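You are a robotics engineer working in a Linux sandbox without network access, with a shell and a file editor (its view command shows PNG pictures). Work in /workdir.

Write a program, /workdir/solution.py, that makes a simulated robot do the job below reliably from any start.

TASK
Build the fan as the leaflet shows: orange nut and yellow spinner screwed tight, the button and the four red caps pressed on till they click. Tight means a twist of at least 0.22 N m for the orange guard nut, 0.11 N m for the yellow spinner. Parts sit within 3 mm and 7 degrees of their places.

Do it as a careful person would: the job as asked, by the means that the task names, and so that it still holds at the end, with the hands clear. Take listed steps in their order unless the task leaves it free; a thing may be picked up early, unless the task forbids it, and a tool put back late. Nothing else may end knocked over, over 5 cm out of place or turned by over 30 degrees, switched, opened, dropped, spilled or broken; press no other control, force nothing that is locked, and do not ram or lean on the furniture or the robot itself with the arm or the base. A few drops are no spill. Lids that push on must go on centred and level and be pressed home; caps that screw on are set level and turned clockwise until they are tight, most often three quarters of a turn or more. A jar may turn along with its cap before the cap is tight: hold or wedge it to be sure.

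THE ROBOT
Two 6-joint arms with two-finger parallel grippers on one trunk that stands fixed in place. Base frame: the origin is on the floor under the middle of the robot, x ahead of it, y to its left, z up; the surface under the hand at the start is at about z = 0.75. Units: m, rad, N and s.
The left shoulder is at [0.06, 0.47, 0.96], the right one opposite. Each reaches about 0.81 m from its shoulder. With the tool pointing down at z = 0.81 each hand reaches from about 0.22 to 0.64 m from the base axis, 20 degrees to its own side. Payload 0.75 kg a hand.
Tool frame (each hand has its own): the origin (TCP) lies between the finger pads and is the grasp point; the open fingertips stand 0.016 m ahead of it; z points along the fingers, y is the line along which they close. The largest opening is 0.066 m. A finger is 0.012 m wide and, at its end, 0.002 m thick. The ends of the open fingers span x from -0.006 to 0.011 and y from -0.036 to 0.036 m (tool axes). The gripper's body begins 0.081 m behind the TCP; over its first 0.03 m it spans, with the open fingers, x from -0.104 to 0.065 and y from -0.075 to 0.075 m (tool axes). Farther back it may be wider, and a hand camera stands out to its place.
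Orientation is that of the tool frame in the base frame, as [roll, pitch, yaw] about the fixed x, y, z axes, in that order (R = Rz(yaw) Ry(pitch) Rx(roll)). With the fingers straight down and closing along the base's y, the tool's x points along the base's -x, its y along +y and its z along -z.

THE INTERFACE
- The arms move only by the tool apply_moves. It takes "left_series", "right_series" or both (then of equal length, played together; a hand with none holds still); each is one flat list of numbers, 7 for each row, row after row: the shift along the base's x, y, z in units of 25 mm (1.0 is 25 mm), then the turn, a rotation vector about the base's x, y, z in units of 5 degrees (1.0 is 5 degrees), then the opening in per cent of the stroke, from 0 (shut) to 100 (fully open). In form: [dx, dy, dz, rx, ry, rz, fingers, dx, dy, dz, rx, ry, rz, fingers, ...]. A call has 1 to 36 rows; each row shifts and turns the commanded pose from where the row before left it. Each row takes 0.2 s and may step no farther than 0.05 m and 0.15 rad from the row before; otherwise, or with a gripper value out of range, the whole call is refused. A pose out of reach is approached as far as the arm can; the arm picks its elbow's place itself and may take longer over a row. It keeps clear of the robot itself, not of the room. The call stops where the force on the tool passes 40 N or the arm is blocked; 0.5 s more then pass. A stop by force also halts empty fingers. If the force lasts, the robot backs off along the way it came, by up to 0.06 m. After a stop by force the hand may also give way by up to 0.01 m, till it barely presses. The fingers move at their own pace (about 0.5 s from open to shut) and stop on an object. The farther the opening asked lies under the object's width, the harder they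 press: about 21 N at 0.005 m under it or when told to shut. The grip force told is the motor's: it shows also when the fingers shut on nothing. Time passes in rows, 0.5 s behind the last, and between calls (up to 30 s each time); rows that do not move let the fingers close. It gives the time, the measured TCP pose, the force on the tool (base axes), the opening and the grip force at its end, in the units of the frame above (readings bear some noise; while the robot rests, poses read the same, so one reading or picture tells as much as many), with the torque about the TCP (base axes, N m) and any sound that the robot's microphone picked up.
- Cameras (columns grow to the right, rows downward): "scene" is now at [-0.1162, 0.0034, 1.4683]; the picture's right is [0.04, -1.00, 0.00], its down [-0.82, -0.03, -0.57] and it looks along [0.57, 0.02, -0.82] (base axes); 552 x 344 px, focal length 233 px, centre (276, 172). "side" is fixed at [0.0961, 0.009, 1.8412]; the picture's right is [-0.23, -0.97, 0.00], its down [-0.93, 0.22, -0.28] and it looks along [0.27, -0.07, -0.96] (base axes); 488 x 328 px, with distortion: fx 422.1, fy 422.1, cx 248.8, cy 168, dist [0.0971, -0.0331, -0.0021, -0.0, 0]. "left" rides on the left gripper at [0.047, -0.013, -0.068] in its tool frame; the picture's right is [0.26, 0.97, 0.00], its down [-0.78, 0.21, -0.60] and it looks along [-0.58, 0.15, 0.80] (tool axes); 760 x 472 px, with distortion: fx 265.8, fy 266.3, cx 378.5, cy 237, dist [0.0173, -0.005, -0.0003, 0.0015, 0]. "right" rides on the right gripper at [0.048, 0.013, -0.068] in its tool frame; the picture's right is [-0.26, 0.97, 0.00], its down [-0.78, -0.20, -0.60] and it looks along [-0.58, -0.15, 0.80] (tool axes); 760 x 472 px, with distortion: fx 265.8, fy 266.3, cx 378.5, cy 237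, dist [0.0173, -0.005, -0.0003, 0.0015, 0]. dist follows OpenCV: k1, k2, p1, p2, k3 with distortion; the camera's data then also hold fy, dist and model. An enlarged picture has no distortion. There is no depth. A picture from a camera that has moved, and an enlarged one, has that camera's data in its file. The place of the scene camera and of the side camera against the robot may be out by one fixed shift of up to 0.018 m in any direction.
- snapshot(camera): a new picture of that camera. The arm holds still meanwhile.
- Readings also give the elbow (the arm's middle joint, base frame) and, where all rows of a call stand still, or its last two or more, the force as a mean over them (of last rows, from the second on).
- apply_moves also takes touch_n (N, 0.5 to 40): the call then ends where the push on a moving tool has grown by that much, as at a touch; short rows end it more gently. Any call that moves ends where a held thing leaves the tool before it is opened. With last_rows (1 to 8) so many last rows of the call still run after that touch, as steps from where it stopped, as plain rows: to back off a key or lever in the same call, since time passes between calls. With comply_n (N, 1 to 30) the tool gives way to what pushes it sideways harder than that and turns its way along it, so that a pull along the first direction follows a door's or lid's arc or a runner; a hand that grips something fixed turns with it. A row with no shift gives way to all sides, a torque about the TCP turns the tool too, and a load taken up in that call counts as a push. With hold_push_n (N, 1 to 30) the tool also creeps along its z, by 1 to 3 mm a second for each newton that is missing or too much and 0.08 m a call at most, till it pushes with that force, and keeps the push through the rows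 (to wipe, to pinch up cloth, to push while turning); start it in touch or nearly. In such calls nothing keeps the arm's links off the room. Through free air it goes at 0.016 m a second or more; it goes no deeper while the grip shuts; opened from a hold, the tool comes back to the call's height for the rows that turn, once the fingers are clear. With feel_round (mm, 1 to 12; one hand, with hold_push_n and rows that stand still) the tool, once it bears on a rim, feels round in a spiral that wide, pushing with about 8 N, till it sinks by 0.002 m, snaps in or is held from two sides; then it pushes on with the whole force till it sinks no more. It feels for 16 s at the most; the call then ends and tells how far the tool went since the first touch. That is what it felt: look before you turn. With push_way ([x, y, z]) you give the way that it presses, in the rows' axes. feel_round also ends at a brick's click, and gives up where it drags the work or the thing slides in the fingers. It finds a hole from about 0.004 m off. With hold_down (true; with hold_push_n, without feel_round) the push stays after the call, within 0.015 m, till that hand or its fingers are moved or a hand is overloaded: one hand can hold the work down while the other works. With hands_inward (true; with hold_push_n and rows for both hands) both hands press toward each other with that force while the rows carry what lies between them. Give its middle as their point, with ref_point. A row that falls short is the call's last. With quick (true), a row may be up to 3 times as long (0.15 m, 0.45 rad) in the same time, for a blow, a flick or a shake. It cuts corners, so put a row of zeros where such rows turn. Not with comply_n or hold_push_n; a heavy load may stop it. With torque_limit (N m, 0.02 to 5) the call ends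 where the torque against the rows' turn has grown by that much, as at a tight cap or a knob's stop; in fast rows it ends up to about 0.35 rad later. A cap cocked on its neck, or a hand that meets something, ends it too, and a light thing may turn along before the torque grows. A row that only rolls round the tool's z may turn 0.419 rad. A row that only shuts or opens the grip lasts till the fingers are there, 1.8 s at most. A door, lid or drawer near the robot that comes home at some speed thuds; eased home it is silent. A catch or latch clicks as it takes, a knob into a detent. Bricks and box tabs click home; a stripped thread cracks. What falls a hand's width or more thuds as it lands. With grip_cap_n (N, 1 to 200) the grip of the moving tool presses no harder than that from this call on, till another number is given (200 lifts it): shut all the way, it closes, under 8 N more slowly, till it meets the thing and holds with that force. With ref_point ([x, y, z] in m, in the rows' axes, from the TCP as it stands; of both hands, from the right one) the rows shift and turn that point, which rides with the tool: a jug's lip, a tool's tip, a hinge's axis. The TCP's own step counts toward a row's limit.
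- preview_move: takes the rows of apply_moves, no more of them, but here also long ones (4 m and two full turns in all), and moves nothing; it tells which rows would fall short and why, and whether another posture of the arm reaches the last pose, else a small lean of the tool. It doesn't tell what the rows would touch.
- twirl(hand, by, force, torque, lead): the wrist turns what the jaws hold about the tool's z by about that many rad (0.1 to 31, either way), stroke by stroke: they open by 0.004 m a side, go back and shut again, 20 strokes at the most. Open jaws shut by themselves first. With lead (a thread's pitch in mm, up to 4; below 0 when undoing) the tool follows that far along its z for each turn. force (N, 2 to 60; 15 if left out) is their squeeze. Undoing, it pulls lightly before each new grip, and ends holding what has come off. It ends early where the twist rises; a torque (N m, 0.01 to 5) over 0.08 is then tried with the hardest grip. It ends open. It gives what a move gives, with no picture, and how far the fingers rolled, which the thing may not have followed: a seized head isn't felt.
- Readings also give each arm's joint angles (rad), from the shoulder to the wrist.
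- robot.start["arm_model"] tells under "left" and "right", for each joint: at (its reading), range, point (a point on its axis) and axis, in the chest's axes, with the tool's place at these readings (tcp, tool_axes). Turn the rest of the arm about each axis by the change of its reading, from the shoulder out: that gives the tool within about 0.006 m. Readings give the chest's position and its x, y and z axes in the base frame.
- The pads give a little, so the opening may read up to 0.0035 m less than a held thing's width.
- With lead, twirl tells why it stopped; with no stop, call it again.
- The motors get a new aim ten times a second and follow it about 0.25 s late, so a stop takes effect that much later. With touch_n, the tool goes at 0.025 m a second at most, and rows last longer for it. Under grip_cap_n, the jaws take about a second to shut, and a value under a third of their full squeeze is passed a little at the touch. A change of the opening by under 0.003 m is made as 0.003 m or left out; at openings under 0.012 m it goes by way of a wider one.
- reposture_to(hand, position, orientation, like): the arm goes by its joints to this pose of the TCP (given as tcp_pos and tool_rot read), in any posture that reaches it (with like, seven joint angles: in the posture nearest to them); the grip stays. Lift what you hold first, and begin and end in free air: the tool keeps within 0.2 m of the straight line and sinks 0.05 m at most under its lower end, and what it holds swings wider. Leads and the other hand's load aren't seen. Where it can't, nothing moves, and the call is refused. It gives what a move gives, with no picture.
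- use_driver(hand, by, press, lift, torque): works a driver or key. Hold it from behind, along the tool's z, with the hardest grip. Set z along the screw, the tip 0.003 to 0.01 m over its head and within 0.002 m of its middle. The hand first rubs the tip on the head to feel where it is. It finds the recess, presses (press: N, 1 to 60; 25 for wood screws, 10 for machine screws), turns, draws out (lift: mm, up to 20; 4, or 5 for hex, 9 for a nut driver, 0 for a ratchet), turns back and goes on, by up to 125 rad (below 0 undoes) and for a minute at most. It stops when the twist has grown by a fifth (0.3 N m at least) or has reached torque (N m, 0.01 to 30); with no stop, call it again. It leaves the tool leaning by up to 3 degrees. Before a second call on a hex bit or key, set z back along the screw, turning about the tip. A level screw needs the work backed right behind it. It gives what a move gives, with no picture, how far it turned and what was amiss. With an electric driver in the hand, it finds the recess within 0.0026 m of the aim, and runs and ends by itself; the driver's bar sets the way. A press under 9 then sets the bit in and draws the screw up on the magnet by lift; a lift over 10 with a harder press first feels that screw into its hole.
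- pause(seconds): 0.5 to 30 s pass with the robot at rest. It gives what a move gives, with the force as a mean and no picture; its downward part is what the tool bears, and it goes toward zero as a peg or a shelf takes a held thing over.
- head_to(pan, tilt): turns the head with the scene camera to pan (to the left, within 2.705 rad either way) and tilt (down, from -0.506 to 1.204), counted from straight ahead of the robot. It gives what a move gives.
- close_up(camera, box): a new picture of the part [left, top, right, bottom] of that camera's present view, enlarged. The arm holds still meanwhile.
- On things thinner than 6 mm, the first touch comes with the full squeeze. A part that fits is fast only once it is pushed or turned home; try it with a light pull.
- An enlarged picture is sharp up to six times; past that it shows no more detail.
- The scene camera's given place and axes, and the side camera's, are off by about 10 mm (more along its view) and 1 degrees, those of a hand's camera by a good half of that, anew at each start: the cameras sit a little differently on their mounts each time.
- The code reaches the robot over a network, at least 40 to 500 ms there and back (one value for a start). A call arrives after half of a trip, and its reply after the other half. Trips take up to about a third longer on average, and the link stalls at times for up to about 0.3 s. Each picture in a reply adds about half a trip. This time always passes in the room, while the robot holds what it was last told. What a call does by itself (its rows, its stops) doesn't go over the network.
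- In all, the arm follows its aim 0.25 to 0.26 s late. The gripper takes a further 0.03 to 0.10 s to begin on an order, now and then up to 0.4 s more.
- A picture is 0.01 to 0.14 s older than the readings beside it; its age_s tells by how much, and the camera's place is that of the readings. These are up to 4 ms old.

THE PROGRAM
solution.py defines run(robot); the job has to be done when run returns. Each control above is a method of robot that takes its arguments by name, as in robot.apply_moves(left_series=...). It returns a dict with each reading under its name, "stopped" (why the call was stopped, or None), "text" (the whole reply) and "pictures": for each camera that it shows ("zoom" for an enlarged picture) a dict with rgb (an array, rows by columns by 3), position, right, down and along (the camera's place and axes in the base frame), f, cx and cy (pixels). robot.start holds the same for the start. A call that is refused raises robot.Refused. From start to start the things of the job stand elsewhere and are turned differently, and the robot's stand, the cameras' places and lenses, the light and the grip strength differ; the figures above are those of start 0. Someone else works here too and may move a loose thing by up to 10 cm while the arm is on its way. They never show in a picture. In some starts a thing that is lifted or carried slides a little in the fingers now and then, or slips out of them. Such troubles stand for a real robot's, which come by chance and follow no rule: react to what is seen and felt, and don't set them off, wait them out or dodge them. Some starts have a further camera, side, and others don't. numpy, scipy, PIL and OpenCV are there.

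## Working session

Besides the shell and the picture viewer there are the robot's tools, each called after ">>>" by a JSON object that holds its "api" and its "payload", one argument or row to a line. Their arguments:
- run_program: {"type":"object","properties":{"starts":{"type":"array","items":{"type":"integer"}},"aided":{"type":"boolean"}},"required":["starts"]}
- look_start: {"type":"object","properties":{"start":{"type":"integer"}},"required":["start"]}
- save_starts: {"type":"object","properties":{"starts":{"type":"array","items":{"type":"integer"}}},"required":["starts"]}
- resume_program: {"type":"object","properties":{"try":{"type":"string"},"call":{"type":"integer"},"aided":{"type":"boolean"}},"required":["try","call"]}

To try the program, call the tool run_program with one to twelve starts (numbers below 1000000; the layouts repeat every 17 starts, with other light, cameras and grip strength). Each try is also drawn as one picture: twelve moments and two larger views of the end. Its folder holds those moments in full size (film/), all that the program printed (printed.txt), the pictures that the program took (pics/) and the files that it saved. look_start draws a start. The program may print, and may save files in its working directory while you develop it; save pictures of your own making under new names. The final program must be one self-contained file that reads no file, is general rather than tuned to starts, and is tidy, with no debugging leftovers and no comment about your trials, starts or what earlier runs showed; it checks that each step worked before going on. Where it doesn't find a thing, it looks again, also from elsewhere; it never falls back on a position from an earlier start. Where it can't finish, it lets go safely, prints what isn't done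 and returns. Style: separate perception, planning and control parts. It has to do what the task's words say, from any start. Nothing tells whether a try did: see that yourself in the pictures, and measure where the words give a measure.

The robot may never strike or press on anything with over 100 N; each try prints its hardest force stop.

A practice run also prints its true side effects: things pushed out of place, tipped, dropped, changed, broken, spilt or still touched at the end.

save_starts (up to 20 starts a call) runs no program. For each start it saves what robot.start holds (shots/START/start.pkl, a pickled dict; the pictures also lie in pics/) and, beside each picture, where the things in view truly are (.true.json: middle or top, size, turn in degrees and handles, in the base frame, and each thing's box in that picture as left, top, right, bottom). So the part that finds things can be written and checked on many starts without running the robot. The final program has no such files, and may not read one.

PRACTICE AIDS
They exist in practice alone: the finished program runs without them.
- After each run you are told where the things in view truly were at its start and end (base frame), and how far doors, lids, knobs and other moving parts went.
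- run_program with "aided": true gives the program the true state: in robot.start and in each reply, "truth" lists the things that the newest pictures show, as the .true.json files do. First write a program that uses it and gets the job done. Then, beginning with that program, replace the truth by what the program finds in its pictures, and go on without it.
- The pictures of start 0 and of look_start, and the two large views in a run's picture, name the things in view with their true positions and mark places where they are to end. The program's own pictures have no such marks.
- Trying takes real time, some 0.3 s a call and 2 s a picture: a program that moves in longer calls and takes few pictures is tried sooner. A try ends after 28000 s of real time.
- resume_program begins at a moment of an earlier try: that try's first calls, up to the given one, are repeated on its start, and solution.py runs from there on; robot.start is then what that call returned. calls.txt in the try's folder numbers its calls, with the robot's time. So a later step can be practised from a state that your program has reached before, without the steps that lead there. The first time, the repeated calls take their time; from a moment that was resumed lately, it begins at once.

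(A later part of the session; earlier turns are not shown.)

View /workdir/tmp/m.png

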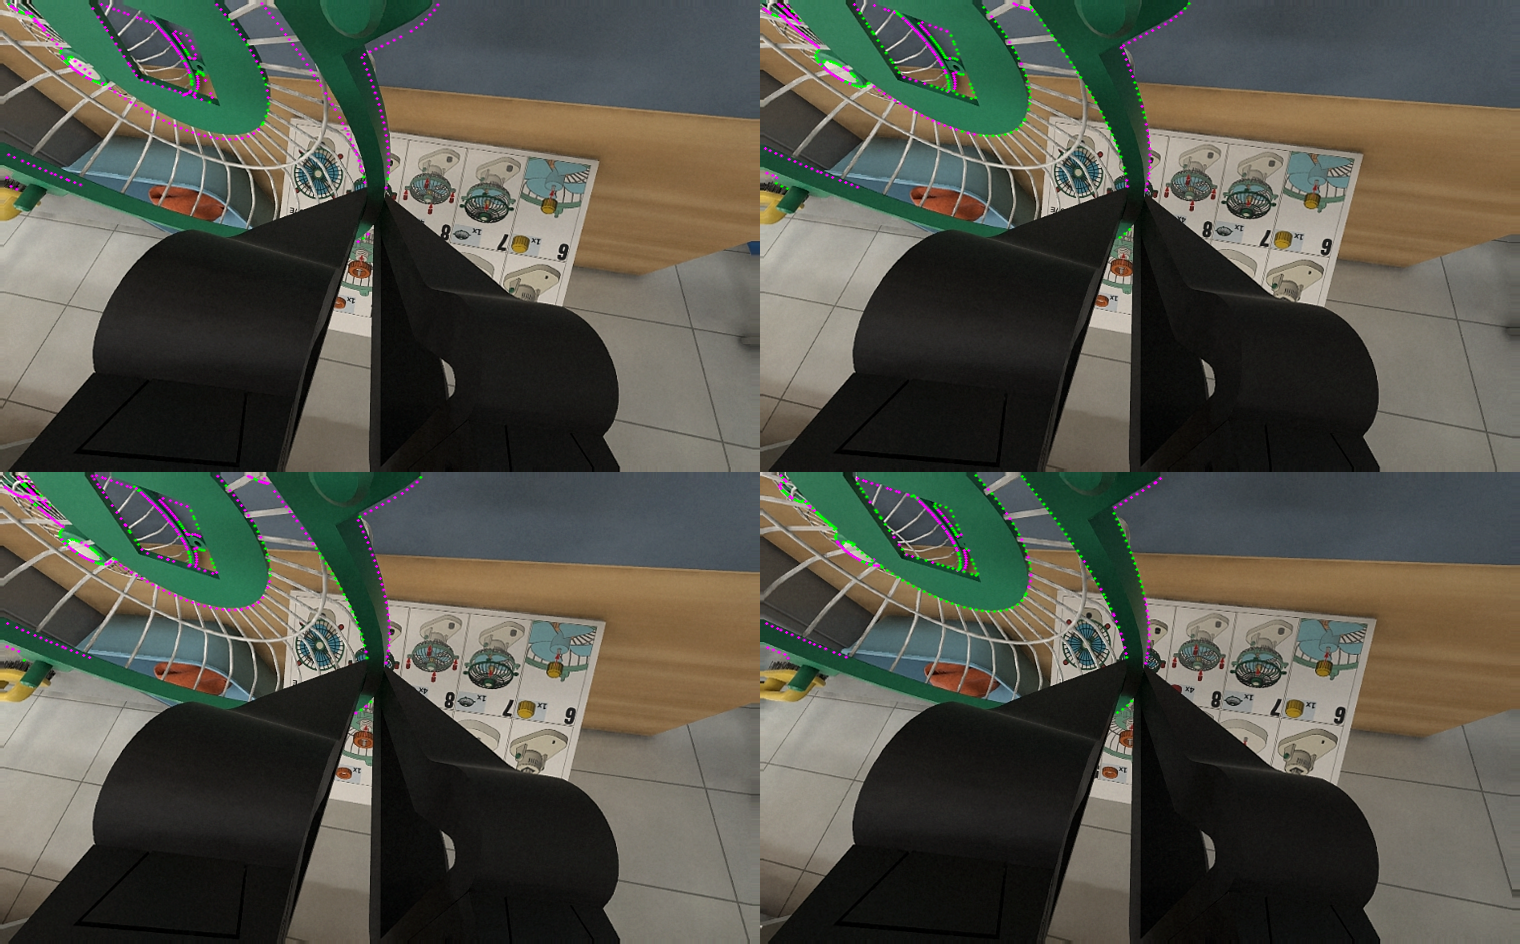

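```bash
cd /workdir; ps aux | grep plan | head; wc -l src/*; cat src/j_station.py
```

```text
agent    16610  0.0  0.0   4320  2644 ?        S    12:35   0:00 grep plan
   142 src/a_geometry.py
    73 src/b_mesh.py
   129 src/c_shapes.py
   115 src/d_kin.py
   124 src/d_world.py
   236 src/e_vision.py
   169 src/f_search.py
   246 src/f_track.py
    64 src/f_unseated.py
   131 src/g_calibration.py
   134 src/h_room.py
   300 src/i_holds.py
   193 src/j_station.py
   226 src/k_arm.py
   191 src/l_crew.py
   360 src/m_skills.py
   144 src/n_job.py
  2977 total

# ======================================================================================
# Planning: where to build the fan
# ======================================================================================

EDGE_MARGIN = 68 * MM       # how far inside the board's edge the shaft has to stay
SCREW_LOOK = 25 * MM        # how high over its grip the hand looks at a part that it is going to screw on
HANDLE_COSTS = {FOOT: 0, NUT: 10, SPINNER: 30}      # drawing the fan by a part that is screwed on may loosen that


def screwing_pose(chain, step, foot_place, wrist=0.0):
    """The tool right over a part on the shaft, its fingertips clear of what the part comes down on."""
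    point = apply(foot_place, step.home[:3, 3] + (6 * MM + FINGER_SECTIONS[-1, 0]) * UP)
    return pose(point, facing(heading(point - chain.shoulder) - wrist)) @ pose([-1 * MM, 0, 0])


def screwing_cost(chain, step, foot_place):
    """What it costs an arm to screw a part on. It wants reach to spare, since the fan shifts a little in the work."""
    tool = screwing_pose(chain, step, foot_place)
    return float(chain.strain(tool) + 15 * shortfall(chain.spare(tool), 45 * MM) ** 2)


def least_screwing_cost(chains, step, foot_place):
    return min(screwing_cost(chain, step, foot_place) for chain in chains.values()) if step.twist else 0.0


def brink_cost(world, station):
    """A cost for a station near the board's edge, over which the fan may creep or tip while it is worked on."""
    return 45 * float(shortfall(-world.beyond_board(station[:3, 3]), 100 * MM)) ** 3


def waypoints(start, end, count):
    return [nudged(start, difference(end, start) * share) for share in np.linspace(0, 1, count)]


def stands_at(world, station):
    motion = difference(station, world.foot.place)
    return length(motion[:3]) < 12 * MM and length(motion[3:]) < 6 * DEG


def lane_to(world, station):
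    """Points that the foot's sole sweeps on its way to a station."""
    sole = FOOT.cloud[FOOT.cloud[:, 2] < 6 * MM][::8]
    return np.vstack([apply(place, sole) for place in waypoints(world.foot.place, station, 6)])


def in_the_way(world, station):
    if stands_at(world, station):
        return []
    lane = cKDTree(lane_to(world, station)[:, :2])
    return [part for part in world.loose if lane.query(part.place[:2, 3])[0] < part.kind.radius + 15 * MM]


def station_cost(chains, world, station, picks):
    """An estimate of what it costs to do the steps that are left with the foot at a station."""
    steps = world.steps_left
    cost = brink_cost(world, station) + sum(least_screwing_cost(chains, step, station) for step in steps)
    blocking, unused = in_the_way(world, station) if np.isfinite(cost) else [], list(world.loose)
    for step in steps:
        if not np.isfinite(cost):
            break
        seats, options = {side: seat_costs_by_way(chain, step, station) for side, chain in chains.items()}, {}
        for part in (part for part in unused if part.kind is step.kind):
            fetcher = min(chains, key=lambda side: length(part.place[:3, 3] - chains[side].shoulder))
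            relays = [seats[side].min() + RELAY_COST * (1 + 2 * (side != fetcher) + (part.kind not in SMALL))
                      for side in chains]
            overhung = length((part.place - station)[:2, 3]) < 0.14 + part.kind.radius / 2 and step not in STEPS[:2]
            direct = [] if overhung or part in blocking else [(picks[side, part] + seats[side]).min() for side in chains]
            options[part] = min(relays + direct)
        if options:
            part = min(options, key=options.get)
            cost += options[part]
            unused.remove(part)
    motion = difference(station, world.foot.place)
    return cost + RELAY_COST * (not stands_at(world, station)) + 6 * length(motion[:3]) + 2 * length(motion[3:])


def is_trapped(chains, world, part):
    """Whether no hand can get at a loose part."""
    tools, obstacles = part.place @ holds_of(part.kind)[1], Obstacles(world)
    return all(np.isinf(pick_costs(chain, part.kind, tools, obstacles)).all() for chain in chains.values())


def likely_stations(chains, world):
    """Places for the foot that promise well, with the estimates of their costs; its present place comes first."""
    here, reach = world.foot.place, BOARD_HALF - EDGE_MARGIN
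    fanless = world.with_foot_at(lifted(here, -1.0))
    obstacles = Obstacles(fanless)
    picks = {(side, part): pick_costs(chain, part.kind, part.place @ holds_of(part.kind)[1], obstacles).min(1)
             for side, chain in chains.items() for part in world.loose}
    trapped = [part for part in world.loose if is_trapped(chains, world, part) > is_trapped(chains, fanless, part)]
    grid = np.stack(np.meshgrid(np.linspace(-1, 1, 13), np.linspace(-1, 1, 45), [0]), -1).reshape(-1, 3)
    points = [point for point in apply(world.board, grid * np.r_[reach, 0]) if length(point - here[:3, 3]) < 0.3]
    turns = np.arange(-2, 3) * 18 * DEG if handle_of(world).kind is FOOT else [0.0]
    stations = [pose(point, rot_z(heading(here[:3, 0]) + turn)) for point in points for turn in turns]
    likely = [(station_cost(chains, world, here, picks), here)]
    options = [(station_cost(chains, world, station, picks), station) for station in stations]
    for cost, station in sorted(options, key=lambda option: option[0]):
        if len(likely) == 9 or not np.isfinite(cost):
            break
        if (all(length(difference(station, other) * [1, 1, 1, 0, 0, 0.05]) > 35 * MM for _, other in likely[1:])
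                and not any(part in in_the_way(world, station) or is_trapped(chains, world.with_foot_at(station), part)
                            for part in trapped)):
            likely.append((cost, station))
    return likely


def handle_of(world):
    """The part by which the fan can be drawn along, if there is one."""
    last = world.fan[-1]
    return world.foot if last.kind in (FOOT, BUTTON, REAR) else last if last.kind in (NUT, SPINNER) else None


def plan_drag(chains, world, station):
    """How to draw the fan to a station, or else as far towards it as one hold allows."""
    handle = handle_of(world)
    kind, (tilts, holds) = handle.kind, holds_of(handle.kind)
    obstacles, here = Obstacles(world), world.foot.place
    tools = handle.place @ holds
    starts = {side: pick_costs(chain, kind, tools[:, :, None], obstacles)[..., 0] + tilt_cost(tilts)[:, None]
              for side, chain in chains.items()}
    for share in (1.0, 0.7, 0.5, 0.3):
        motion, plans = nudged(here, difference(station, here) * share) @ inverse(here), []
        for side, chain in chains.items():
            costs = starts[side] + chain.strain(lifted(motion @ tools, 25 * MM)) + chain.strain(lifted(tools, 25 * MM))
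            costs[np.abs(chain.solve(motion @ tools) - chain.solve(tools)).max(-1) > 2] = np.inf
            best = np.unravel_index(np.argmin(costs), costs.shape)
            plans.append(Transfer(costs[best] + HANDLE_COSTS[kind], side, handle, holds[best], motion @ handle.place))
        if cheapest(plans).part:
            return cheapest(plans)
    return NO_TRANSFER


def plan_clearing(chains, world, station):
    """A relay for a part that is in the foot's way or hard to fit from where it is; none when nothing is left."""
    blocking, lane = in_the_way(world, station), [lane_to(world, station)]
    for part in sorted(world.loose, key=lambda part: part.kind.radius):
        cost = np.inf if part in blocking else Prospect(chains, world, part, station).cost(part.place)
        if cost > RELAY_COST:
            plan = (plan_relay if np.isfinite(cost) else plan_fetching)(chains, world, part, station, lane)
            if plan.cost + 1 < cost:
                return plan
    return NO_TRANSFER


def plan_next(chains, world, station):
    """The next transfer of the job. Parts are laid out before the rear guard goes on and before the fan is moved."""
    step, there = world.steps_left[0], stands_at(world, station)
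    station = world.foot.place if there else station
    parts = [part for part in world.loose if part.kind is step.kind]
    fitting = plan_fitting(chains, world, parts, step)
    if step.kind is BUTTON and fitting.cost < 2.5:
        return fitting
    if step.kind is REAR or not there:
        plan = plan_clearing(chains, world, station)
        if plan.part:
            return plan
    if not there:
        return NO_TRANSFER if in_the_way(world, station) else plan_drag(chains, world, station)
    if fitting.cost < 2 * RELAY_COST:
        return fitting
    relay = cheapest(plan_fetching(chains, world, part, station) for part in parts)
    return relay if relay.cost + RELAY_COST < fitting.cost else fitting


def rehearse(chains, world, station, limit):
    """Plans the rest of the job on a copy of the world. Gives its cost, in which steps left undone weigh heavily."""
    world, cost = world.copy(), brink_cost(world, station)
    while world.steps_left and cost < limit:
        plan = plan_next(chains, world, station)
        if not plan.part:
            break
        if plan.step:
            plan.part.place = world.seat(plan.step)
            world.fit(plan.part, plan.step)
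            cost += least_screwing_cost(chains, plan.step, world.foot.place)
        elif plan.part in world.fan:
            world.move_fan(plan.spot @ inverse(plan.part.place))
        else:
            plan.part.place = settled(plan.part.kind, plan.spot)
        cost += plan.cost if plan.step else RELAY_COST + plan.cost / 2
    return cost + 100 * len(world.steps_left)


def plan_station(chains, world):
    """Where the foot should stand for the rest of the job, which may be where it is."""
    best, least = world.foot.place, np.inf
    for estimate, station in likely_stations(chains, world) if handle_of(world) else []:
        if estimate + 4 < least:
            cost = rehearse(chains, world, station, min(least, 100))
            if cost < least:
                best, least = station, cost
    return best
```

```bash
cd /workdir; cat src/i_holds.py
```

```text
# ======================================================================================
# Planning: how to hold a part and where to take it
# ======================================================================================

FULL_OPENING = 66 * MM
LOOK_BACK = 55 * MM         # how far short of a part the hand stops to look at it
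HOVER = 12 * MM             # how high a part is held over its seat for the last look
STEEPEST = 38 * DEG         # how far the hand can lean just above the board
RELAY_COST = 3.0
LYING_COST = 12.0
YAWS = np.arange(24) * 15 * DEG


@dataclass
class Grip:
    """Where the pads take a part."""
    height: float
    width: float
    gap: float = 14 * MM    # how much wider the fingers open to pass it
    radius: float = 0.0     # how far from its axis

    @property
    def wide(self):
        return min(FULL_OPENING, self.width + self.gap)

    @property
    def loose(self):
        """The opening that just frees the part."""
        return self.width + 8 * MM


GRIPS = {FOOT: Grip(107 * MM, 27 * MM), REAR: Grip(36 * MM, 5 * MM, 23 * MM, 85.5 * MM),
         FRONT: Grip(51 * MM, 40 * MM), PROPELLER: Grip(24.5 * MM, 32.2 * MM), NUT: Grip(10 * MM, 47.7 * MM),
         SPINNER: Grip(12 * MM, 27 * MM), BUTTON: Grip(11 * MM, 22 * MM), CAP: Grip(12 * MM, 16 * MM)}


def hold_pose(kind, side, tilt, hand=1):
    """The tool's pose in a part's frame. A leaning hand holds nearer to its tips, which keeps them off the floor."""
    grip, rotation = GRIPS[kind], facing(side, tilt)
    pad = PAD + 3 * MM * np.sin(2 * tilt) ** 2 * UP
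    height = grip.height if abs(tilt) < 2 else kind.height - grip.height
    return pose(height * UP + hand * grip.radius * level(side + np.pi / 2) - rotation @ pad, rotation)


def likenesses(kind):
    """The turns about its axis that make no difference to a part's fit."""
    return turns_about_z(np.arange(4) * np.pi / 2 if kind in (REAR, FRONT) else YAWS)


@functools.cache
def holds_of(kind):
    """The tilts of the distinct ways to hold a part, and their poses by way and by likeness."""
    tilts = [0, 8, 15, 22, 28, 33, 38, 42] + [52, 58, 90, 142, 148] * (kind in SMALL)
    ways = list(itertools.product(YAWS[:6] if kind in (REAR, FRONT) else [0.0],
                                  np.unique(np.outer(tilts, [DEG, -DEG])), (1, -1) if kind is REAR else (1,)))
    return np.array([way[1] for way in ways]), np.array([likenesses(kind) @ hold_pose(kind, *way) for way in ways])


def tilt_cost(tilts):
    steepness = (np.minimum(np.abs(tilts), 50 * DEG) / (30 * DEG)) ** 2
    return 0.5 * (steepness + steepness ** 2) * np.where(tilts < 0, 1.3, 1)


def add_crowding(costs, obstacles, tools, opening, chain=None):
    """Adds the crowding to the costs of tool poses, leaving out those that cannot be the least in their row."""
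    sums = np.full(costs.shape, np.inf)
    for row in np.ndindex(costs.shape[:-1]):
        for k in np.argsort(costs[row]):
            if costs[row][k] >= sums[row].min():
                break
            sums[row][k] = costs[row][k] + obstacles.crowding(tools[row][k], opening, chain)
    return sums


def pick_costs(chain, kind, tools, obstacles=None):
    """What it costs to take or leave a part at each of an array of tool poses."""
    costs = chain.strain(tools) + 0.2 * chain.strain(backed(tools, LOOK_BACK)) + 5 * tools[..., 2, 1] ** 2
    costs[tools[..., 2, 2] > -np.cos(48 * DEG)] = np.inf
    return add_crowding(costs, obstacles, tools, GRIPS[kind].wide, chain) if obstacles else costs


def seat_costs(chain, step, tools, obstacles=None):
    """What it costs to bring a part home with each of an array of tool poses."""
    costs = chain.strain(lifted(tools, step.over + HOVER)) + 0.2 * chain.strain(tools)
    costs[tools[..., 2, 2] > -np.cos(48 * DEG)] = np.inf
    return add_crowding(costs, obstacles, tools, GRIPS[step.kind].loose, chain) if obstacles else costs


@functools.cache
def seat_crowding(step):
    """The crowding of each of a part's holds at its seat, which is the same wherever the fan stands."""
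    place = pose(WORK_PLACE)
    obstacles = Obstacles(World(place, None, []).before(step, place), walls=False)
    return np.array([[obstacles.crowding(tool, GRIPS[step.kind].loose) if tilt_of(tool) > 132 * DEG else np.inf
                      for tool in way] for way in place @ step.home @ holds_of(step.kind)[1]])


def seat_costs_by_way(chain, step, foot_place, obstacles=None):
    tilts, holds = holds_of(step.kind)
    costs = seat_costs(chain, step, foot_place @ step.home @ holds, obstacles)
    return (costs if obstacles else costs + seat_crowding(step)).min(1) + tilt_cost(tilts)


@dataclass
class Transfer:
    """A part to be taken by an arm with a hold; it goes to a spot on the board, or else to a step's seat."""
    cost: float
    side: str = None
    part: Part = None
    hold: np.ndarray = None
    spot: np.ndarray = None
    step: Step = None


NO_TRANSFER = Transfer(np.inf)


def cheapest(plans):
    return min([NO_TRANSFER, *plans], key=lambda plan: plan.cost)


def plan_fitting(chains, world, parts, step):
    """The best way to take one of these parts straight to its seat."""
    holds, obstacles, plans = holds_of(step.kind)[1], Obstacles(world), []
    for side, chain in chains.items():
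        seats = seat_costs_by_way(chain, step, world.foot.place, obstacles)
        ways = np.flatnonzero(np.isfinite(seats))
        for part in parts if len(ways) else []:
            costs = pick_costs(chain, part.kind, part.place @ holds[ways], obstacles) + seats[ways, None]
            best = np.unravel_index(np.argmin(costs), costs.shape)
            plans.append(Transfer(costs[best], side, part, holds[ways][best], step=step))
    return cheapest(plans)


def plan_seating(chain, world, step, held):
    """The turn about its axis with which a part in the hand is best brought home; None if there is none."""
    turns = likenesses(step.kind) if step.kind in (REAR, FRONT) else turns_about_z(np.arange(72) * 5 * DEG)
    tools = world.seat(step) @ turns @ inverse(held)
    for height in (0.0, step.rest):
        costs = seat_costs(chain, step, lifted(tools, height), Obstacles(world))
        if np.isfinite(costs.min()):
            return turns[np.argmin(costs)]
    return None


def plan_release(world, part, tool):
    """How wide the fingers can open around a part without coming near to anything else."""
    grip, obstacles = GRIPS[part.kind], Obstacles(world)
    openings = np.linspace(min(FULL_OPENING, grip.width + 26 * MM), grip.loose, 7)
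    rooms = [min(obstacles.hand_room(tool, opening), obstacles.floor_room(tool, opening), 4 * MM) for opening in openings]
    return openings[np.argmax(np.array(rooms) > max(rooms) - 0.5 * MM)]


def plan_push(chains, world, step):
    """How the shut fingertips are best set on the top of a part at its home."""
    obstacles, plans = Obstacles(world.before(step, world.foot.place)), []
    tips = np.r_[PAD[:2], FINGER_SECTIONS[-1, 0]]
    for (side, chain), tilt in itertools.product(chains.items(), np.array([0, 10, 20, 30, 40]) * DEG):
        holds = np.array([pose(step.kind.height * UP - facing(yaw, tilt) @ tips, facing(yaw, tilt)) for yaw in YAWS])
        tools = world.seat(step) @ holds
        costs = add_crowding(chain.strain(lifted(tools, 15 * MM)) + tilt_cost(tilt), obstacles, tools, 0.0, chain)
        plans.append(Transfer(costs.min(), side, world.fitted[step], holds[np.argmin(costs)], step=step))
    return cheapest(plans)


def plan_viewpoint(chains, world, part, axis=None):
    """An arm and a pose from which its camera sees a part from close by, along an axis if one is given."""
    obstacles, sight, point = Obstacles(world), unit(np.array([-47.0, 0, 68])), middle_of(part.kind, part.place)
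    rotations = [facing(yaw, tilt * DEG) for yaw in YAWS for tilt in (-15, 0, 15, 30)]
    tools = np.array([pose(point - distance * turn @ sight, turn) for turn in rotations for distance in (0.08, 0.12, 0.16)])
    rays = tools[:, :3, :3] @ sight
    others = cKDTree(np.vstack([apply(other.place, other.kind.cloud) for other in world.parts if other is not part]))
    gaps = others.query(point - rays[:, None] * np.linspace(0.01, 0.16, 31)[:, None], distance_upper_bound=AMPLE)[0]
    costs = 20 * np.linalg.norm(tools[:, :3, 3] - point, axis=1) + 2 * shortfall(gaps, 12 * MM).sum(1)
    costs += 4 * (1 + rays[:, 2]) if axis is None else 12 * shortfall(np.abs(rays @ axis), 0.65)
    options = [(cost, side, tool) for side, chain in chains.items() for cost, tool in zip(costs + chain.strain(tools), tools)]
    for cost, side, tool in sorted(options, key=lambda option: option[0]):
        if np.isfinite(cost) and obstacles.room(chains[side], tool, FULL_OPENING) > 15 * MM:
            return side, tool
    return None, None


def plan_lowering(chain, world, kind, spot, hold, held):
    """The tool's pose for setting down a part that lies in the hand otherwise than the planned hold has it."""
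    planned, obstacles = spot @ hold, Obstacles(world)
    righting = rotvec(rot_between((planned @ held)[:3, 2], spot[:3, 2]))
    for share in (1.0, 0.5, 0.0):
        tool = nudged(planned, np.r_[0, 0, 0, share * righting])
        points = apply(tool @ held, kind.mesh.points)
        tool = shifted(tool, np.r_[(spot - tool @ held)[:2, 3], (world.floor(points) - points[:, 2]).max()])
        if np.isfinite(chain.strain(tool) + obstacles.crowding(tool, GRIPS[kind].wide, chain)):
            break
    return tool


def resting_pose(kind, tilt):
    """How a part that is held with a tilt is set down: upright or on its side, or at a lean that it drops back from."""
    lying = abs(tilt) > 70 * DEG
    rotation = rot_y(np.sign(tilt) * max(lying * np.pi / 2, abs(tilt) - STEEPEST))
    middle, lowest = rotation[0, 2] * kind.height / 2, (kind.mesh.points @ rotation[2]).min()
    return pose([-middle * lying, 0, -lowest], rotation)


def free_spots(kind, board, taken):
    """Places on the board where a part can stand clear of these points, and what their nearness costs."""
    margin = [55 * MM, -61 * MM] if kind is FRONT else min(kind.radius, 40 * MM) + 15 * MM
    spots = apply(board, level_grid(np.zeros(3), BOARD_HALF - margin, 20 * MM).reshape(-1, 3))
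    gaps = cKDTree(taken[:, :2]).query(spots[:, :2])[0] - kind.radius
    return spots[gaps > 15 * MM], 2 * shortfall(gaps[gaps > 15 * MM], 60 * MM) ** 2


class Prospect:
    """How a part could be taken on from one place or another once its turn has come, with the foot at a station."""

    def __init__(self, chains, world, part, station):
        steps = world.steps_for(part.kind)
        self.chains, self.kind = chains, part.kind
        due = steps[0] is world.steps_left[0] and station is world.foot.place
        self.world = (world if due else world.before(steps[0], station)).without(part)
        self.obstacles = Obstacles(self.world)
        self.seats = {side: np.min([seat_costs_by_way(chain, step, station, self.obstacles) for step in steps], 0)
                      for side, chain in chains.items()}

    def cost(self, place, exact=True):
        """The cost of taking it to its seat if it stands, else of standing it up."""
        tilts, holds = holds_of(self.kind)
        best = np.inf
        for side, chain in self.chains.items():
            after = self.seats[side] if tilt_of(place) < 1 else np.where(np.abs(tilts) < 70 * DEG, LYING_COST, np.inf)
            ways = np.isfinite(after)
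            picks = pick_costs(chain, self.kind, place @ holds[ways], self.obstacles if exact else None)
            best = (picks + after[ways, None]).min(initial=best)
        return best


def relay_options(chain, side, part, picks, spots, spot_costs):
    """Ways for an arm to set a part down, costed as if nothing else stood near the spot."""
    tilts, holds = holds_of(part.kind)
    ways = np.flatnonzero(np.isfinite(picks.min(1)))
    if not len(ways):
        return
    chosen = holds[ways, np.argmin(picks[ways], 1)]
    tools = turns_about_z(YAWS) @ np.array([resting_pose(part.kind, tilts[way]) @ holds[way, 0] for way in ways])[:, None]
    way_costs = picks.min(1) + tilt_cost(tilts) + LYING_COST * (np.abs(tilts) > 70 * DEG)
    for spot, spot_cost in zip(spots, spot_costs):
        costs = pick_costs(chain, part.kind, shifted(tools, spot)) + way_costs[ways, None]
        for way, turn in zip(*np.unravel_index(np.argsort(costs, None)[:24:4], costs.shape)):
            place = shifted(tools[way, turn], spot) @ inverse(chosen[way])
            yield Transfer(costs[way, turn] + spot_cost, side, part, chosen[way], place)


def plan_relay(chains, world, part, station, keep_clear=()):
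    """The best way to set a part down so that it can be fitted when the foot is at a station."""
    kind, prospect, rest = part.kind, Prospect(chains, world, part, station), world.without(part)
    now, meanwhile = Obstacles(world), Obstacles(rest)
    spots, costs = free_spots(kind, world.board, np.vstack([rest.cloud(), prospect.world.cloud(), *keep_clear]))
    costs += np.linalg.norm(spots - part.place[:3, 3], axis=1) + [prospect.cost(pose(spot), False) for spot in spots]
    options = [plan for side, chain in chains.items() for plan in relay_options(
        chain, side, part, pick_costs(chain, kind, part.place @ holds_of(kind)[1], now), spots, costs)]
    plans = []
    for plan in sorted(options, key=lambda plan: plan.cost):
        if len(plans) == 20 or plan.cost >= cheapest(plans).cost:
            break
        plan.cost += meanwhile.crowding(plan.spot @ plan.hold, GRIPS[kind].wide, chains[plan.side])
        if np.isfinite(plan.cost):
            rest_place = settled(kind, plan.spot)
            plan.cost += prospect.cost(rest_place) - min(prospect.cost(rest_place, False), LYING_COST)
            plans += [plan] * bool(np.isfinite(plan.cost))
    return cheapest(plans)


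def plan_unloading(chain, world, taken):
    """A spot for a part that was taken for a transfer which cannot be done."""
    kind, obstacles = taken.part.kind, Obstacles(world)
    picks = np.where(np.abs(holds_of(kind)[1] - taken.hold).max((2, 3)) < 1e-6, 0, np.inf)
    spots, costs = free_spots(kind, world.board, world.cloud())
    costs += 3 * np.linalg.norm(spots - taken.part.place[:3, 3], axis=1)
    options = sorted(relay_options(chain, taken.side, taken.part, picks, spots, costs), key=lambda plan: plan.cost)
    return next((plan for plan in options if np.isfinite(
        plan.cost + obstacles.crowding(plan.spot @ plan.hold, GRIPS[kind].wide, chain))), NO_TRANSFER)


def plan_fetching(chains, world, part, station, keep_clear=()):
    """A relay for a part, or else for one that stands in the way of the hand that would take it."""
    plan = plan_relay(chains, world, part, station, keep_clear)
    if plan.part:
        return plan
    plan = plan_relay(chains, World(world.board, world.foot, [part], world.fitted), part, station, keep_clear)
    if not plan.part:
        return plan
    tool = part.place @ plan.hold
    hand = apply(tool, HAND_CLOUD)
    for other in sorted(world.without(part).loose, key=lambda other: length((other.place - part.place)[:3, 3])):
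        if Obstacles(World(world.board, other, []), walls=False).hand_room(tool, GRIPS[part.kind].wide) < 5 * MM:
            low = hand[hand[:, 2] < BOARD_TOP + other.kind.height]
            plan = plan_relay(chains, world, other, station, [low, *keep_clear])
            if plan.part:
                return plan
    return NO_TRANSFER
```

```bash
cd /workdir; cat src/m_skills.py
```

```text
# ======================================================================================
# Control: handling the parts
# ======================================================================================

SEATING_TURNS = np.array([0, 1, -1, 0, 2, -2]) * DEG     # how the front guard is turned from try to try
WOUND_BACK, STROKE = -2.75, 5.2     # the wrist's angle before a stroke of screwing, and the stroke
HARDEST_DRAG = 32                   # the force reading, joint friction included, at which a hold on the fan is given up
FREE_STROKES, MOST_STROKES = 7, 12   # a thread runs free for a little over six turns


@dataclass
class Load:
    """A part in a hand."""
    arm: Arm
    part: Part
    held: np.ndarray        # its pose in the tool frame
    plan: Transfer

    @property
    def kind(self):
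        return self.part.kind

    @property
    def place(self):
        return self.arm.tool @ self.held

    @property
    def cloud(self):
        return apply(self.held, self.kind.cloud[::3])


class Hands(Crew):
    """The single actions of the job. Each one checks its result and raises a Setback if that is amiss."""
    load = None
    mislaid = None      # the step whose part has left the hand on its way to its seat
    pending = None      # the step whose part is on its seat but has not yet been seen to be home
    strokes = 0         # how many strokes of screwing it has had
    tugs = 0            # how often the fan has been drawn along by a part that is screwed on
    fastened = 0        # 1 once that part has been pressed or screwed on, more if it needs nothing else for sure

    def find_fan(self, shot, load=(), world=None):
        if not locate_fan(shot, world or self.world, load):
            raise Setback("the fan is not where it was")

    def find_again(self, arm, part):
        """Measures a part from close by. Tells whether it lies as it was thought to."""
        world, before = self.world, part.place
        shot = self.look(arm, around(part.kind, part.place, 20 * MM))
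        if part in world.fan:
            self.find_fan(shot)
        else:
            part.place = refind(shot, world, part)
            if part.place is None:
                world.forget(part)
                raise Setback(f"the {part.kind.name} is not where it was")
        part.inspected &= is_near(part.kind, part.place, before, 30 * DEG)
        return is_near(part.kind, part.place, before, 8 * DEG)

    def inspect(self, part):
        """Looks closely at a small part that does not stand upright, to see how it rests and which end is which."""
        for _ in range(2):
            axis = part.place[:3, 2] if abs(part.place[2, 2]) < 0.5 else None
            if self.find_again(self.bring_eye_to(part, axis), part) or tilt_of(part.place) < 1:
                break
        part.inspected = True

    def grasp(self, plan):
        """Shuts a hand on a part. If the part turns out to lie otherwise, it only notes that and gives False."""
        arm, part = self.arms[plan.side], plan.part
        self.travel(arm, backed(part.place @ plan.hold, LOOK_BACK), GRIPS[part.kind].wide)
        if not self.find_again(arm, part):
            return False
        goal = part.place @ plan.hold
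        if arm.approach(goal, way=goal[:3, 2]) > 3 * MM:
            raise Setback(f"the fingers did not get round the {part.kind.name}")
        if arm.resistance(goal[:3, 2]) > 8:
            arm.ease()
        arm.shut()
        if not arm.holds(part.kind):
            raise Setback(f"the fingers shut to {arm.opening / MM:.0f} mm on the {part.kind.name}")
        return True

    def take(self, plan):
        """Lifts a part and measures how it lies in the hand."""
        if not self.grasp(plan):
            return False
        arm, part = self.arms[plan.side], plan.part
        held = inverse(arm.tool) @ part.place
        held = shifted(held, [0, inverse(plan.hold)[1, 3] - held[1, 3], 0])
        self.world.forget(part)
        self.load = Load(arm, part, held, plan)
        self.lift_clear()
        self.watch_load()
        return True

    def lift_clear(self):
        """Raises the part in the hand straight up, off the board or out of whatever it stands in."""
        load, arm, cloud = self.load, self.load.arm, self.world.cloud()
        around_it = cloud[np.linalg.norm(cloud[:, :2] - load.place[:2, 3], axis=1) < load.kind.radius + 3 * MM]
        height = max(45 * MM, around_it[:, 2].max(initial=0) + 12 * MM - load.place[2, 3])
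        start = arm.tool
        arm.move(lifted(start, 15 * MM), 0.3)
        if arm.resistance(UP) > 9.5 and arm.miss(start)[2] > -5 * MM:
            self.mislaid = load.plan.step
            self.let_go(arm, GRIPS[load.kind].loose)
            raise Setback(f"the {load.kind.name} is stuck")
        arm.move(arm.chain.drawn_in(lifted(start, min(height, 90 * MM))))

    def watch_load(self, *subjects):
        """Checks that the part is still in the hand and measures how it lies there."""
        load = self.load
        if not load.arm.holds(load.kind):
            raise Setback(f"the {load.kind.name} has slipped out of the fingers")
        shot = self.look(load.arm, np.vstack([around(load.kind, load.place, 8 * MM), *subjects]))
        held = held_pose(shot, load.kind, load.held, self.world.parts)
        if held is None:
            raise Setback(f"the {load.kind.name} does not show in the hand")
        load.held, load.part.place = held, shot.tool @ held
        return shot

    def carry(self, place):
        load = self.load
        self.travel(load.arm, load.arm.chain.drawn_in(place @ inverse(load.held)), load=load.cloud)

    def let_go(self, arm, opening):
        """Opens the fingers and draws them off the part."""
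        with contextlib.suppress(Setback):
            arm.ease()
        arm.open_to(opening)
        self.load = None
        arm.move(backed(arm.tool, 20 * MM), 0.3)
        arm.move(arm.chain.drawn_in(backed(arm.tool, LOOK_BACK - 20 * MM)))

    def set_down(self, spot, hold):
        """Leaves the part in the hand at a spot on the board."""
        load = self.load
        arm, part = load.arm, load.part
        self.travel(arm, arm.chain.drawn_in(lifted(spot @ hold, 35 * MM)), load=load.cloud)
        self.watch_load()
        goal = plan_lowering(arm.chain, self.world, load.kind, spot, hold, load.held)
        arm.approach(lifted(goal, 4 * MM), load.held[:3, 3])
        arm.push(2)
        part.place = settled(part.kind, load.place)
        self.let_go(arm, max(GRIPS[part.kind].wide, plan_release(self.world, part, arm.tool)))
        self.world.loose.append(part)
        self.find_again(arm, part)

    def drag(self, plan):
        """Draws the fan along the board, taking some of its weight so that its feet slide."""
        before = plan.part.place
        if not self.grasp(plan):
            return
        for step, part in self.world.fitted.items():
            if part is plan.part:       # a part that has served as a handle is tightened again
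                self.expect(step)
                self.strokes, self.tugs = FREE_STROKES, self.tugs + 1
        arm = self.arms[plan.side]
        start = arm.tool
        goal = plan.spot @ inverse(before) @ start
        try:
            for _ in range(7):
                if arm.miss(start)[2] > -4 * MM:
                    arm.nudge(np.r_[7 * MM * UP, 0, 0, 0])
            for tool in waypoints(start, goal, int(length(arm.miss(goal)) / (15 * MM)) + 3)[1:] + [goal]:
                step = difference(lifted(tool, 4 * MM * (arm.resistance(UP) < 10)), arm.tool)
                arm.nudge(step * min(1, 25 * MM / length(step[:3])))
                if not arm.holds(plan.part.kind):
                    raise Setback("the fan has slipped out of the fingers")
                if length(arm.reading("ft_force")) > HARDEST_DRAG:
                    arm.chain.failed.append(arm.tool)
                    break
        finally:
            motion = difference(arm.tool, start) * [1, 1, 0, 0, 0, 1]
            self.world.move_fan(nudged(plan.part.place, motion) @ inverse(plan.part.place))
        self.let_go(arm, GRIPS[plan.part.kind].wide)
        self.find_fan(self.look(arm))

    def sight_seat(self, step):
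        """Measures the part in the hand, in pictures that also show its seat."""
        return self.watch_load(around(CAP, lifted(self.world.seat(step), max(0.0, step.entry - CAP.height))))

    def choose_turn(self, step):
        turn = plan_seating(self.load.arm.chain, self.world, step, self.load.held)
        if turn is None:
            raise Setback(f"the {step.kind.name} cannot be brought to its seat as it lies in the hand")
        return turn

    def hand_at_seat(self, step, turn):
        return self.world.seat(step) @ turn @ inverse(self.load.held)

    def look_at_seat(self, step, turn):
        """Measures the part in the hand and its seat in the same pictures. Gives the hand's pose for the part's home."""
        shot = self.sight_seat(step)
        if step.kind in SMALL:
            locate_fan(shot, self.world, [self.load.part])
        elif step.kind is not FRONT:    # from close by it hides the rear guard
            track_fan(shot, self.world, 4 * MM, [self.load.part])
        return self.hand_at_seat(step, turn)

    def insert(self, step, turn):
        """Lowers the part in the hand onto its seat. Tells whether it has gone on."""
        arm, point, clicks = self.load.arm, self.load.held[:3, 3], self.link.clicks
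        arm.approach(lifted(self.hand_at_seat(step, turn), step.entry + HOVER), point)
        goal, point = self.look_at_seat(step, turn), self.load.held[:3, 3]
        if angle_between(goal[:3, 2], arm.tool[:3, 2]) > 2.5 * DEG:
            arm.move(lifted(goal, step.entry + HOVER + 5 * MM), 0.3)
        arm.creep(lifted(goal, step.entry + 2 * MM), point, onward=True)
        if step.kind is REAR:
            if arm.creep(lifted(goal, -1.5 * MM), point, press=7 * MM) < 6 * MM:
                arm.shuffle(self.world.foot.place)
        elif step.kind is PROPELLER:
            arm.push(step.push, 3.0)
            if -arm.miss(goal, point)[2] > step.entry / 2:
                arm.feel_in(step.push)
        else:
            arm.feel_in(step.push)
        if self.link.clicks > clicks:
            return True
        arm.ease()
        if step.kind in SMALL:
            goal, point = self.look_at_seat(step, turn), self.load.held[:3, 3]
        miss = arm.miss(goal, point)
        return -miss[2] < (step.entry + step.rest) / 2 and length(miss[:2]) < (3 * MM if step.kind in SMALL else 8 * MM)

    def press(self, arm, step, clicks):
        """Pushes down ever harder until there are more clicks than this."""
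        for extra in (2, 6):
            if self.link.clicks == clicks:
                arm.push(step.push + extra, 2.4)

    def bring_home(self, step):
        """Puts the part in the hand on its seat, clicks it on if it clicks, and lets go."""
        load, world = self.load, self.world
        arm, clicks = load.arm, self.link.clicks
        self.carry(lifted(world.seat(step) @ self.choose_turn(step), step.over + HOVER + 22 * MM))
        if not locate_fan(self.sight_seat(step), world, [load.part]) and step.kind is not FRONT:
            raise Setback("the fan is not where it was")
        turn = self.choose_turn(step)
        for twist in turns_about_z(SEATING_TURNS if step.kind is FRONT else np.zeros(3)):
            self.carry(lifted(world.seat(step) @ turn, step.over + HOVER + 22 * MM))
            before = load.held
            if self.insert(step, turn @ twist):
                break
            if step.kind in SMALL and not is_near(step.kind, load.held, before, 10 * DEG):
                raise Setback(f"the {step.kind.name} has tipped in the fingers")
            self.lift_clear()
        else:
            raise Setback(f"the {step.kind.name} does not go onto its seat")
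        if step.clicks:
            self.press(arm, step, clicks)
        load.part.place = load.place if step.kind is PROPELLER else load.place @ inverse(turn)
        opening = plan_release(world, load.part, arm.tool)
        world.fit(load.part, step)
        self.expect(step, step.clicks and self.link.clicks > clicks)
        self.let_go(arm, opening)

    def expect(self, step, clicked=False):
        """Notes that a step's part is to be looked at on its seat."""
        self.pending, self.strokes, self.fastened = step, 0, 2 * (clicked or not step.rest)

    def error_on_seat(self, arm, step):
        """Measures a fitted part. Gives its pose in the frame of its home, or None if it does not show there."""
        part, below = self.world.fitted[step], self.world.up_to(step)
        shot, before = self.look(arm, around(step.kind, part.place, 15 * MM)), below.foot.place
        if not locate_fan(shot, below, [part]):
            return None
        part.place = below.foot.place @ inverse(before) @ part.place
        place = seated_pose(shot, below, step, part.place)
        part.place = part.place if place is None else place
        return None if place is None else inverse(below.seat(step)) @ place

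    def height_on_seat(self, step):
        """How high over its home a fitted part sits; None if it is off its seat, and then it counts as loose again."""
        part, seen = self.world.fitted[step], False
        for eye in (self.eye_on, self.bring_eye_to):
            error = self.error_on_seat(eye(part), step)
            seen |= error is not None
            if error is not None and (is_seated(step, error) or self.fastened and step.rest):
                if step.kind is REAR:
                    self.world.centre_under_guard()
                return error[2, 3]
        self.world.loose += [part] * seen
        del self.world.fitted[step]
        return None

    def centre_over(self, arm, step, earlier=None):
        """Brings the open fingers down around a part on the shaft, with the wrist wound back. Gives that pose.

        The strokes draw the fan under the hand, so the hand keeps towards an earlier pose lest the fan wander.
        """
        goal = screwing_pose(arm.chain, step, self.world.foot.place, WOUND_BACK)
        self.travel(arm, arm.chain.drawn_in(lifted(goal, SCREW_LOOK)), GRIPS[step.kind].wide)
        self.find_fan(self.look(arm, around(step.kind, self.world.fitted[step].place, 15 * MM)))
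        goal = screwing_pose(arm.chain, step, self.world.foot.place, WOUND_BACK)
        if earlier is not None:
            back = (earlier - goal)[:3, 3] * [1, 1, 0]
            goal = shifted(goal, back * 3 * MM / max(3 * MM, length(back)))
        if arm.approach(goal) > 3 * MM:
            raise Setback(f"the fingers did not get round the {step.kind.name}")
        arm.ease()
        return goal

    def tighten(self, arm, step, idle):
        """One stroke in small steps, given the twist that the wrist shows when idle. Tells whether the part is tight.

        The readings are noisy, so medians count. A slightly lower twist that lasts will do, as the fingers may slip.
        """
        twists, free = [0.0] * 16, False
        while arm.angles[5] < WOUND_BACK + STROKE:
            arm.roll(0.15 if free else 0.03)
            twists.append(arm.twist - idle)
            free = max(twists[-2:]) < 0.08
            if np.median(twists[-3:]) > step.twist or np.median(twists[-16:]) > 0.82 * step.twist:
                return True
        return False

    def screw_on(self, step):
        """Runs a part down its thread in quick strokes, and then tightens it."""
        place = self.world.foot.place
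        arm = min(self.arms.values(), key=lambda arm: (screwing_cost(arm.chain, step, place),
                                                       length(place[:3, 3] - arm.chain.shoulder)))
        goal, idles = self.centre_over(arm, step), []
        for _ in range(MOST_STROKES):
            arm.roll(0.15)
            idles.append(arm.twist)
            arm.shut()
            if not arm.holds(step.kind):
                raise Setback(f"the fingers shut to {arm.opening / MM:.0f} mm on the {step.kind.name}")
            self.strokes += 1
            if self.strokes <= FREE_STROKES:
                if not arm.spin(STROKE, 0.6 * step.twist):
                    self.strokes = FREE_STROKES
                    arm.ease()
            elif self.tighten(arm, step, np.median(idles)):
                self.fastened += 1
                return self.let_go(arm, GRIPS[step.kind].wide)
            arm.open_to(GRIPS[step.kind].wide)
            arm.roll(WOUND_BACK - arm.angles[5])
            miss = arm.miss(goal)
            if length(miss[:2]) > 3.5 * MM or abs(miss[2]) > 2.5 * MM:
                goal = self.centre_over(arm, step, goal)
        raise Setback(f"the {step.kind.name} does not come tight")

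    def push_on(self, step):
        """Presses a part on with the shut fingertips."""
        part, clicks = self.world.fitted[step], self.link.clicks
        plan = plan_push(self.chains, self.world, step)
        if not plan.part:
            raise Setback(f"the top of the {step.kind.name} cannot be reached")
        arm = self.arms[plan.side]
        self.travel(arm, arm.chain.drawn_in(lifted(self.world.seat(step) @ plan.hold, 30 * MM)), GRIPS[step.kind].wide)
        self.find_fan(self.look(arm, around(step.kind, part.place)))
        goal = self.world.seat(step) @ plan.hold
        arm.shut()
        arm.approach(lifted(goal, step.rest + 2 * MM))
        self.press(arm, step, clicks)
        self.fastened += 1 + (self.link.clicks > clicks)
        arm.move(arm.chain.drawn_in(lifted(arm.tool, 30 * MM)))
        arm.open_to(GRIPS[step.kind].wide)
```

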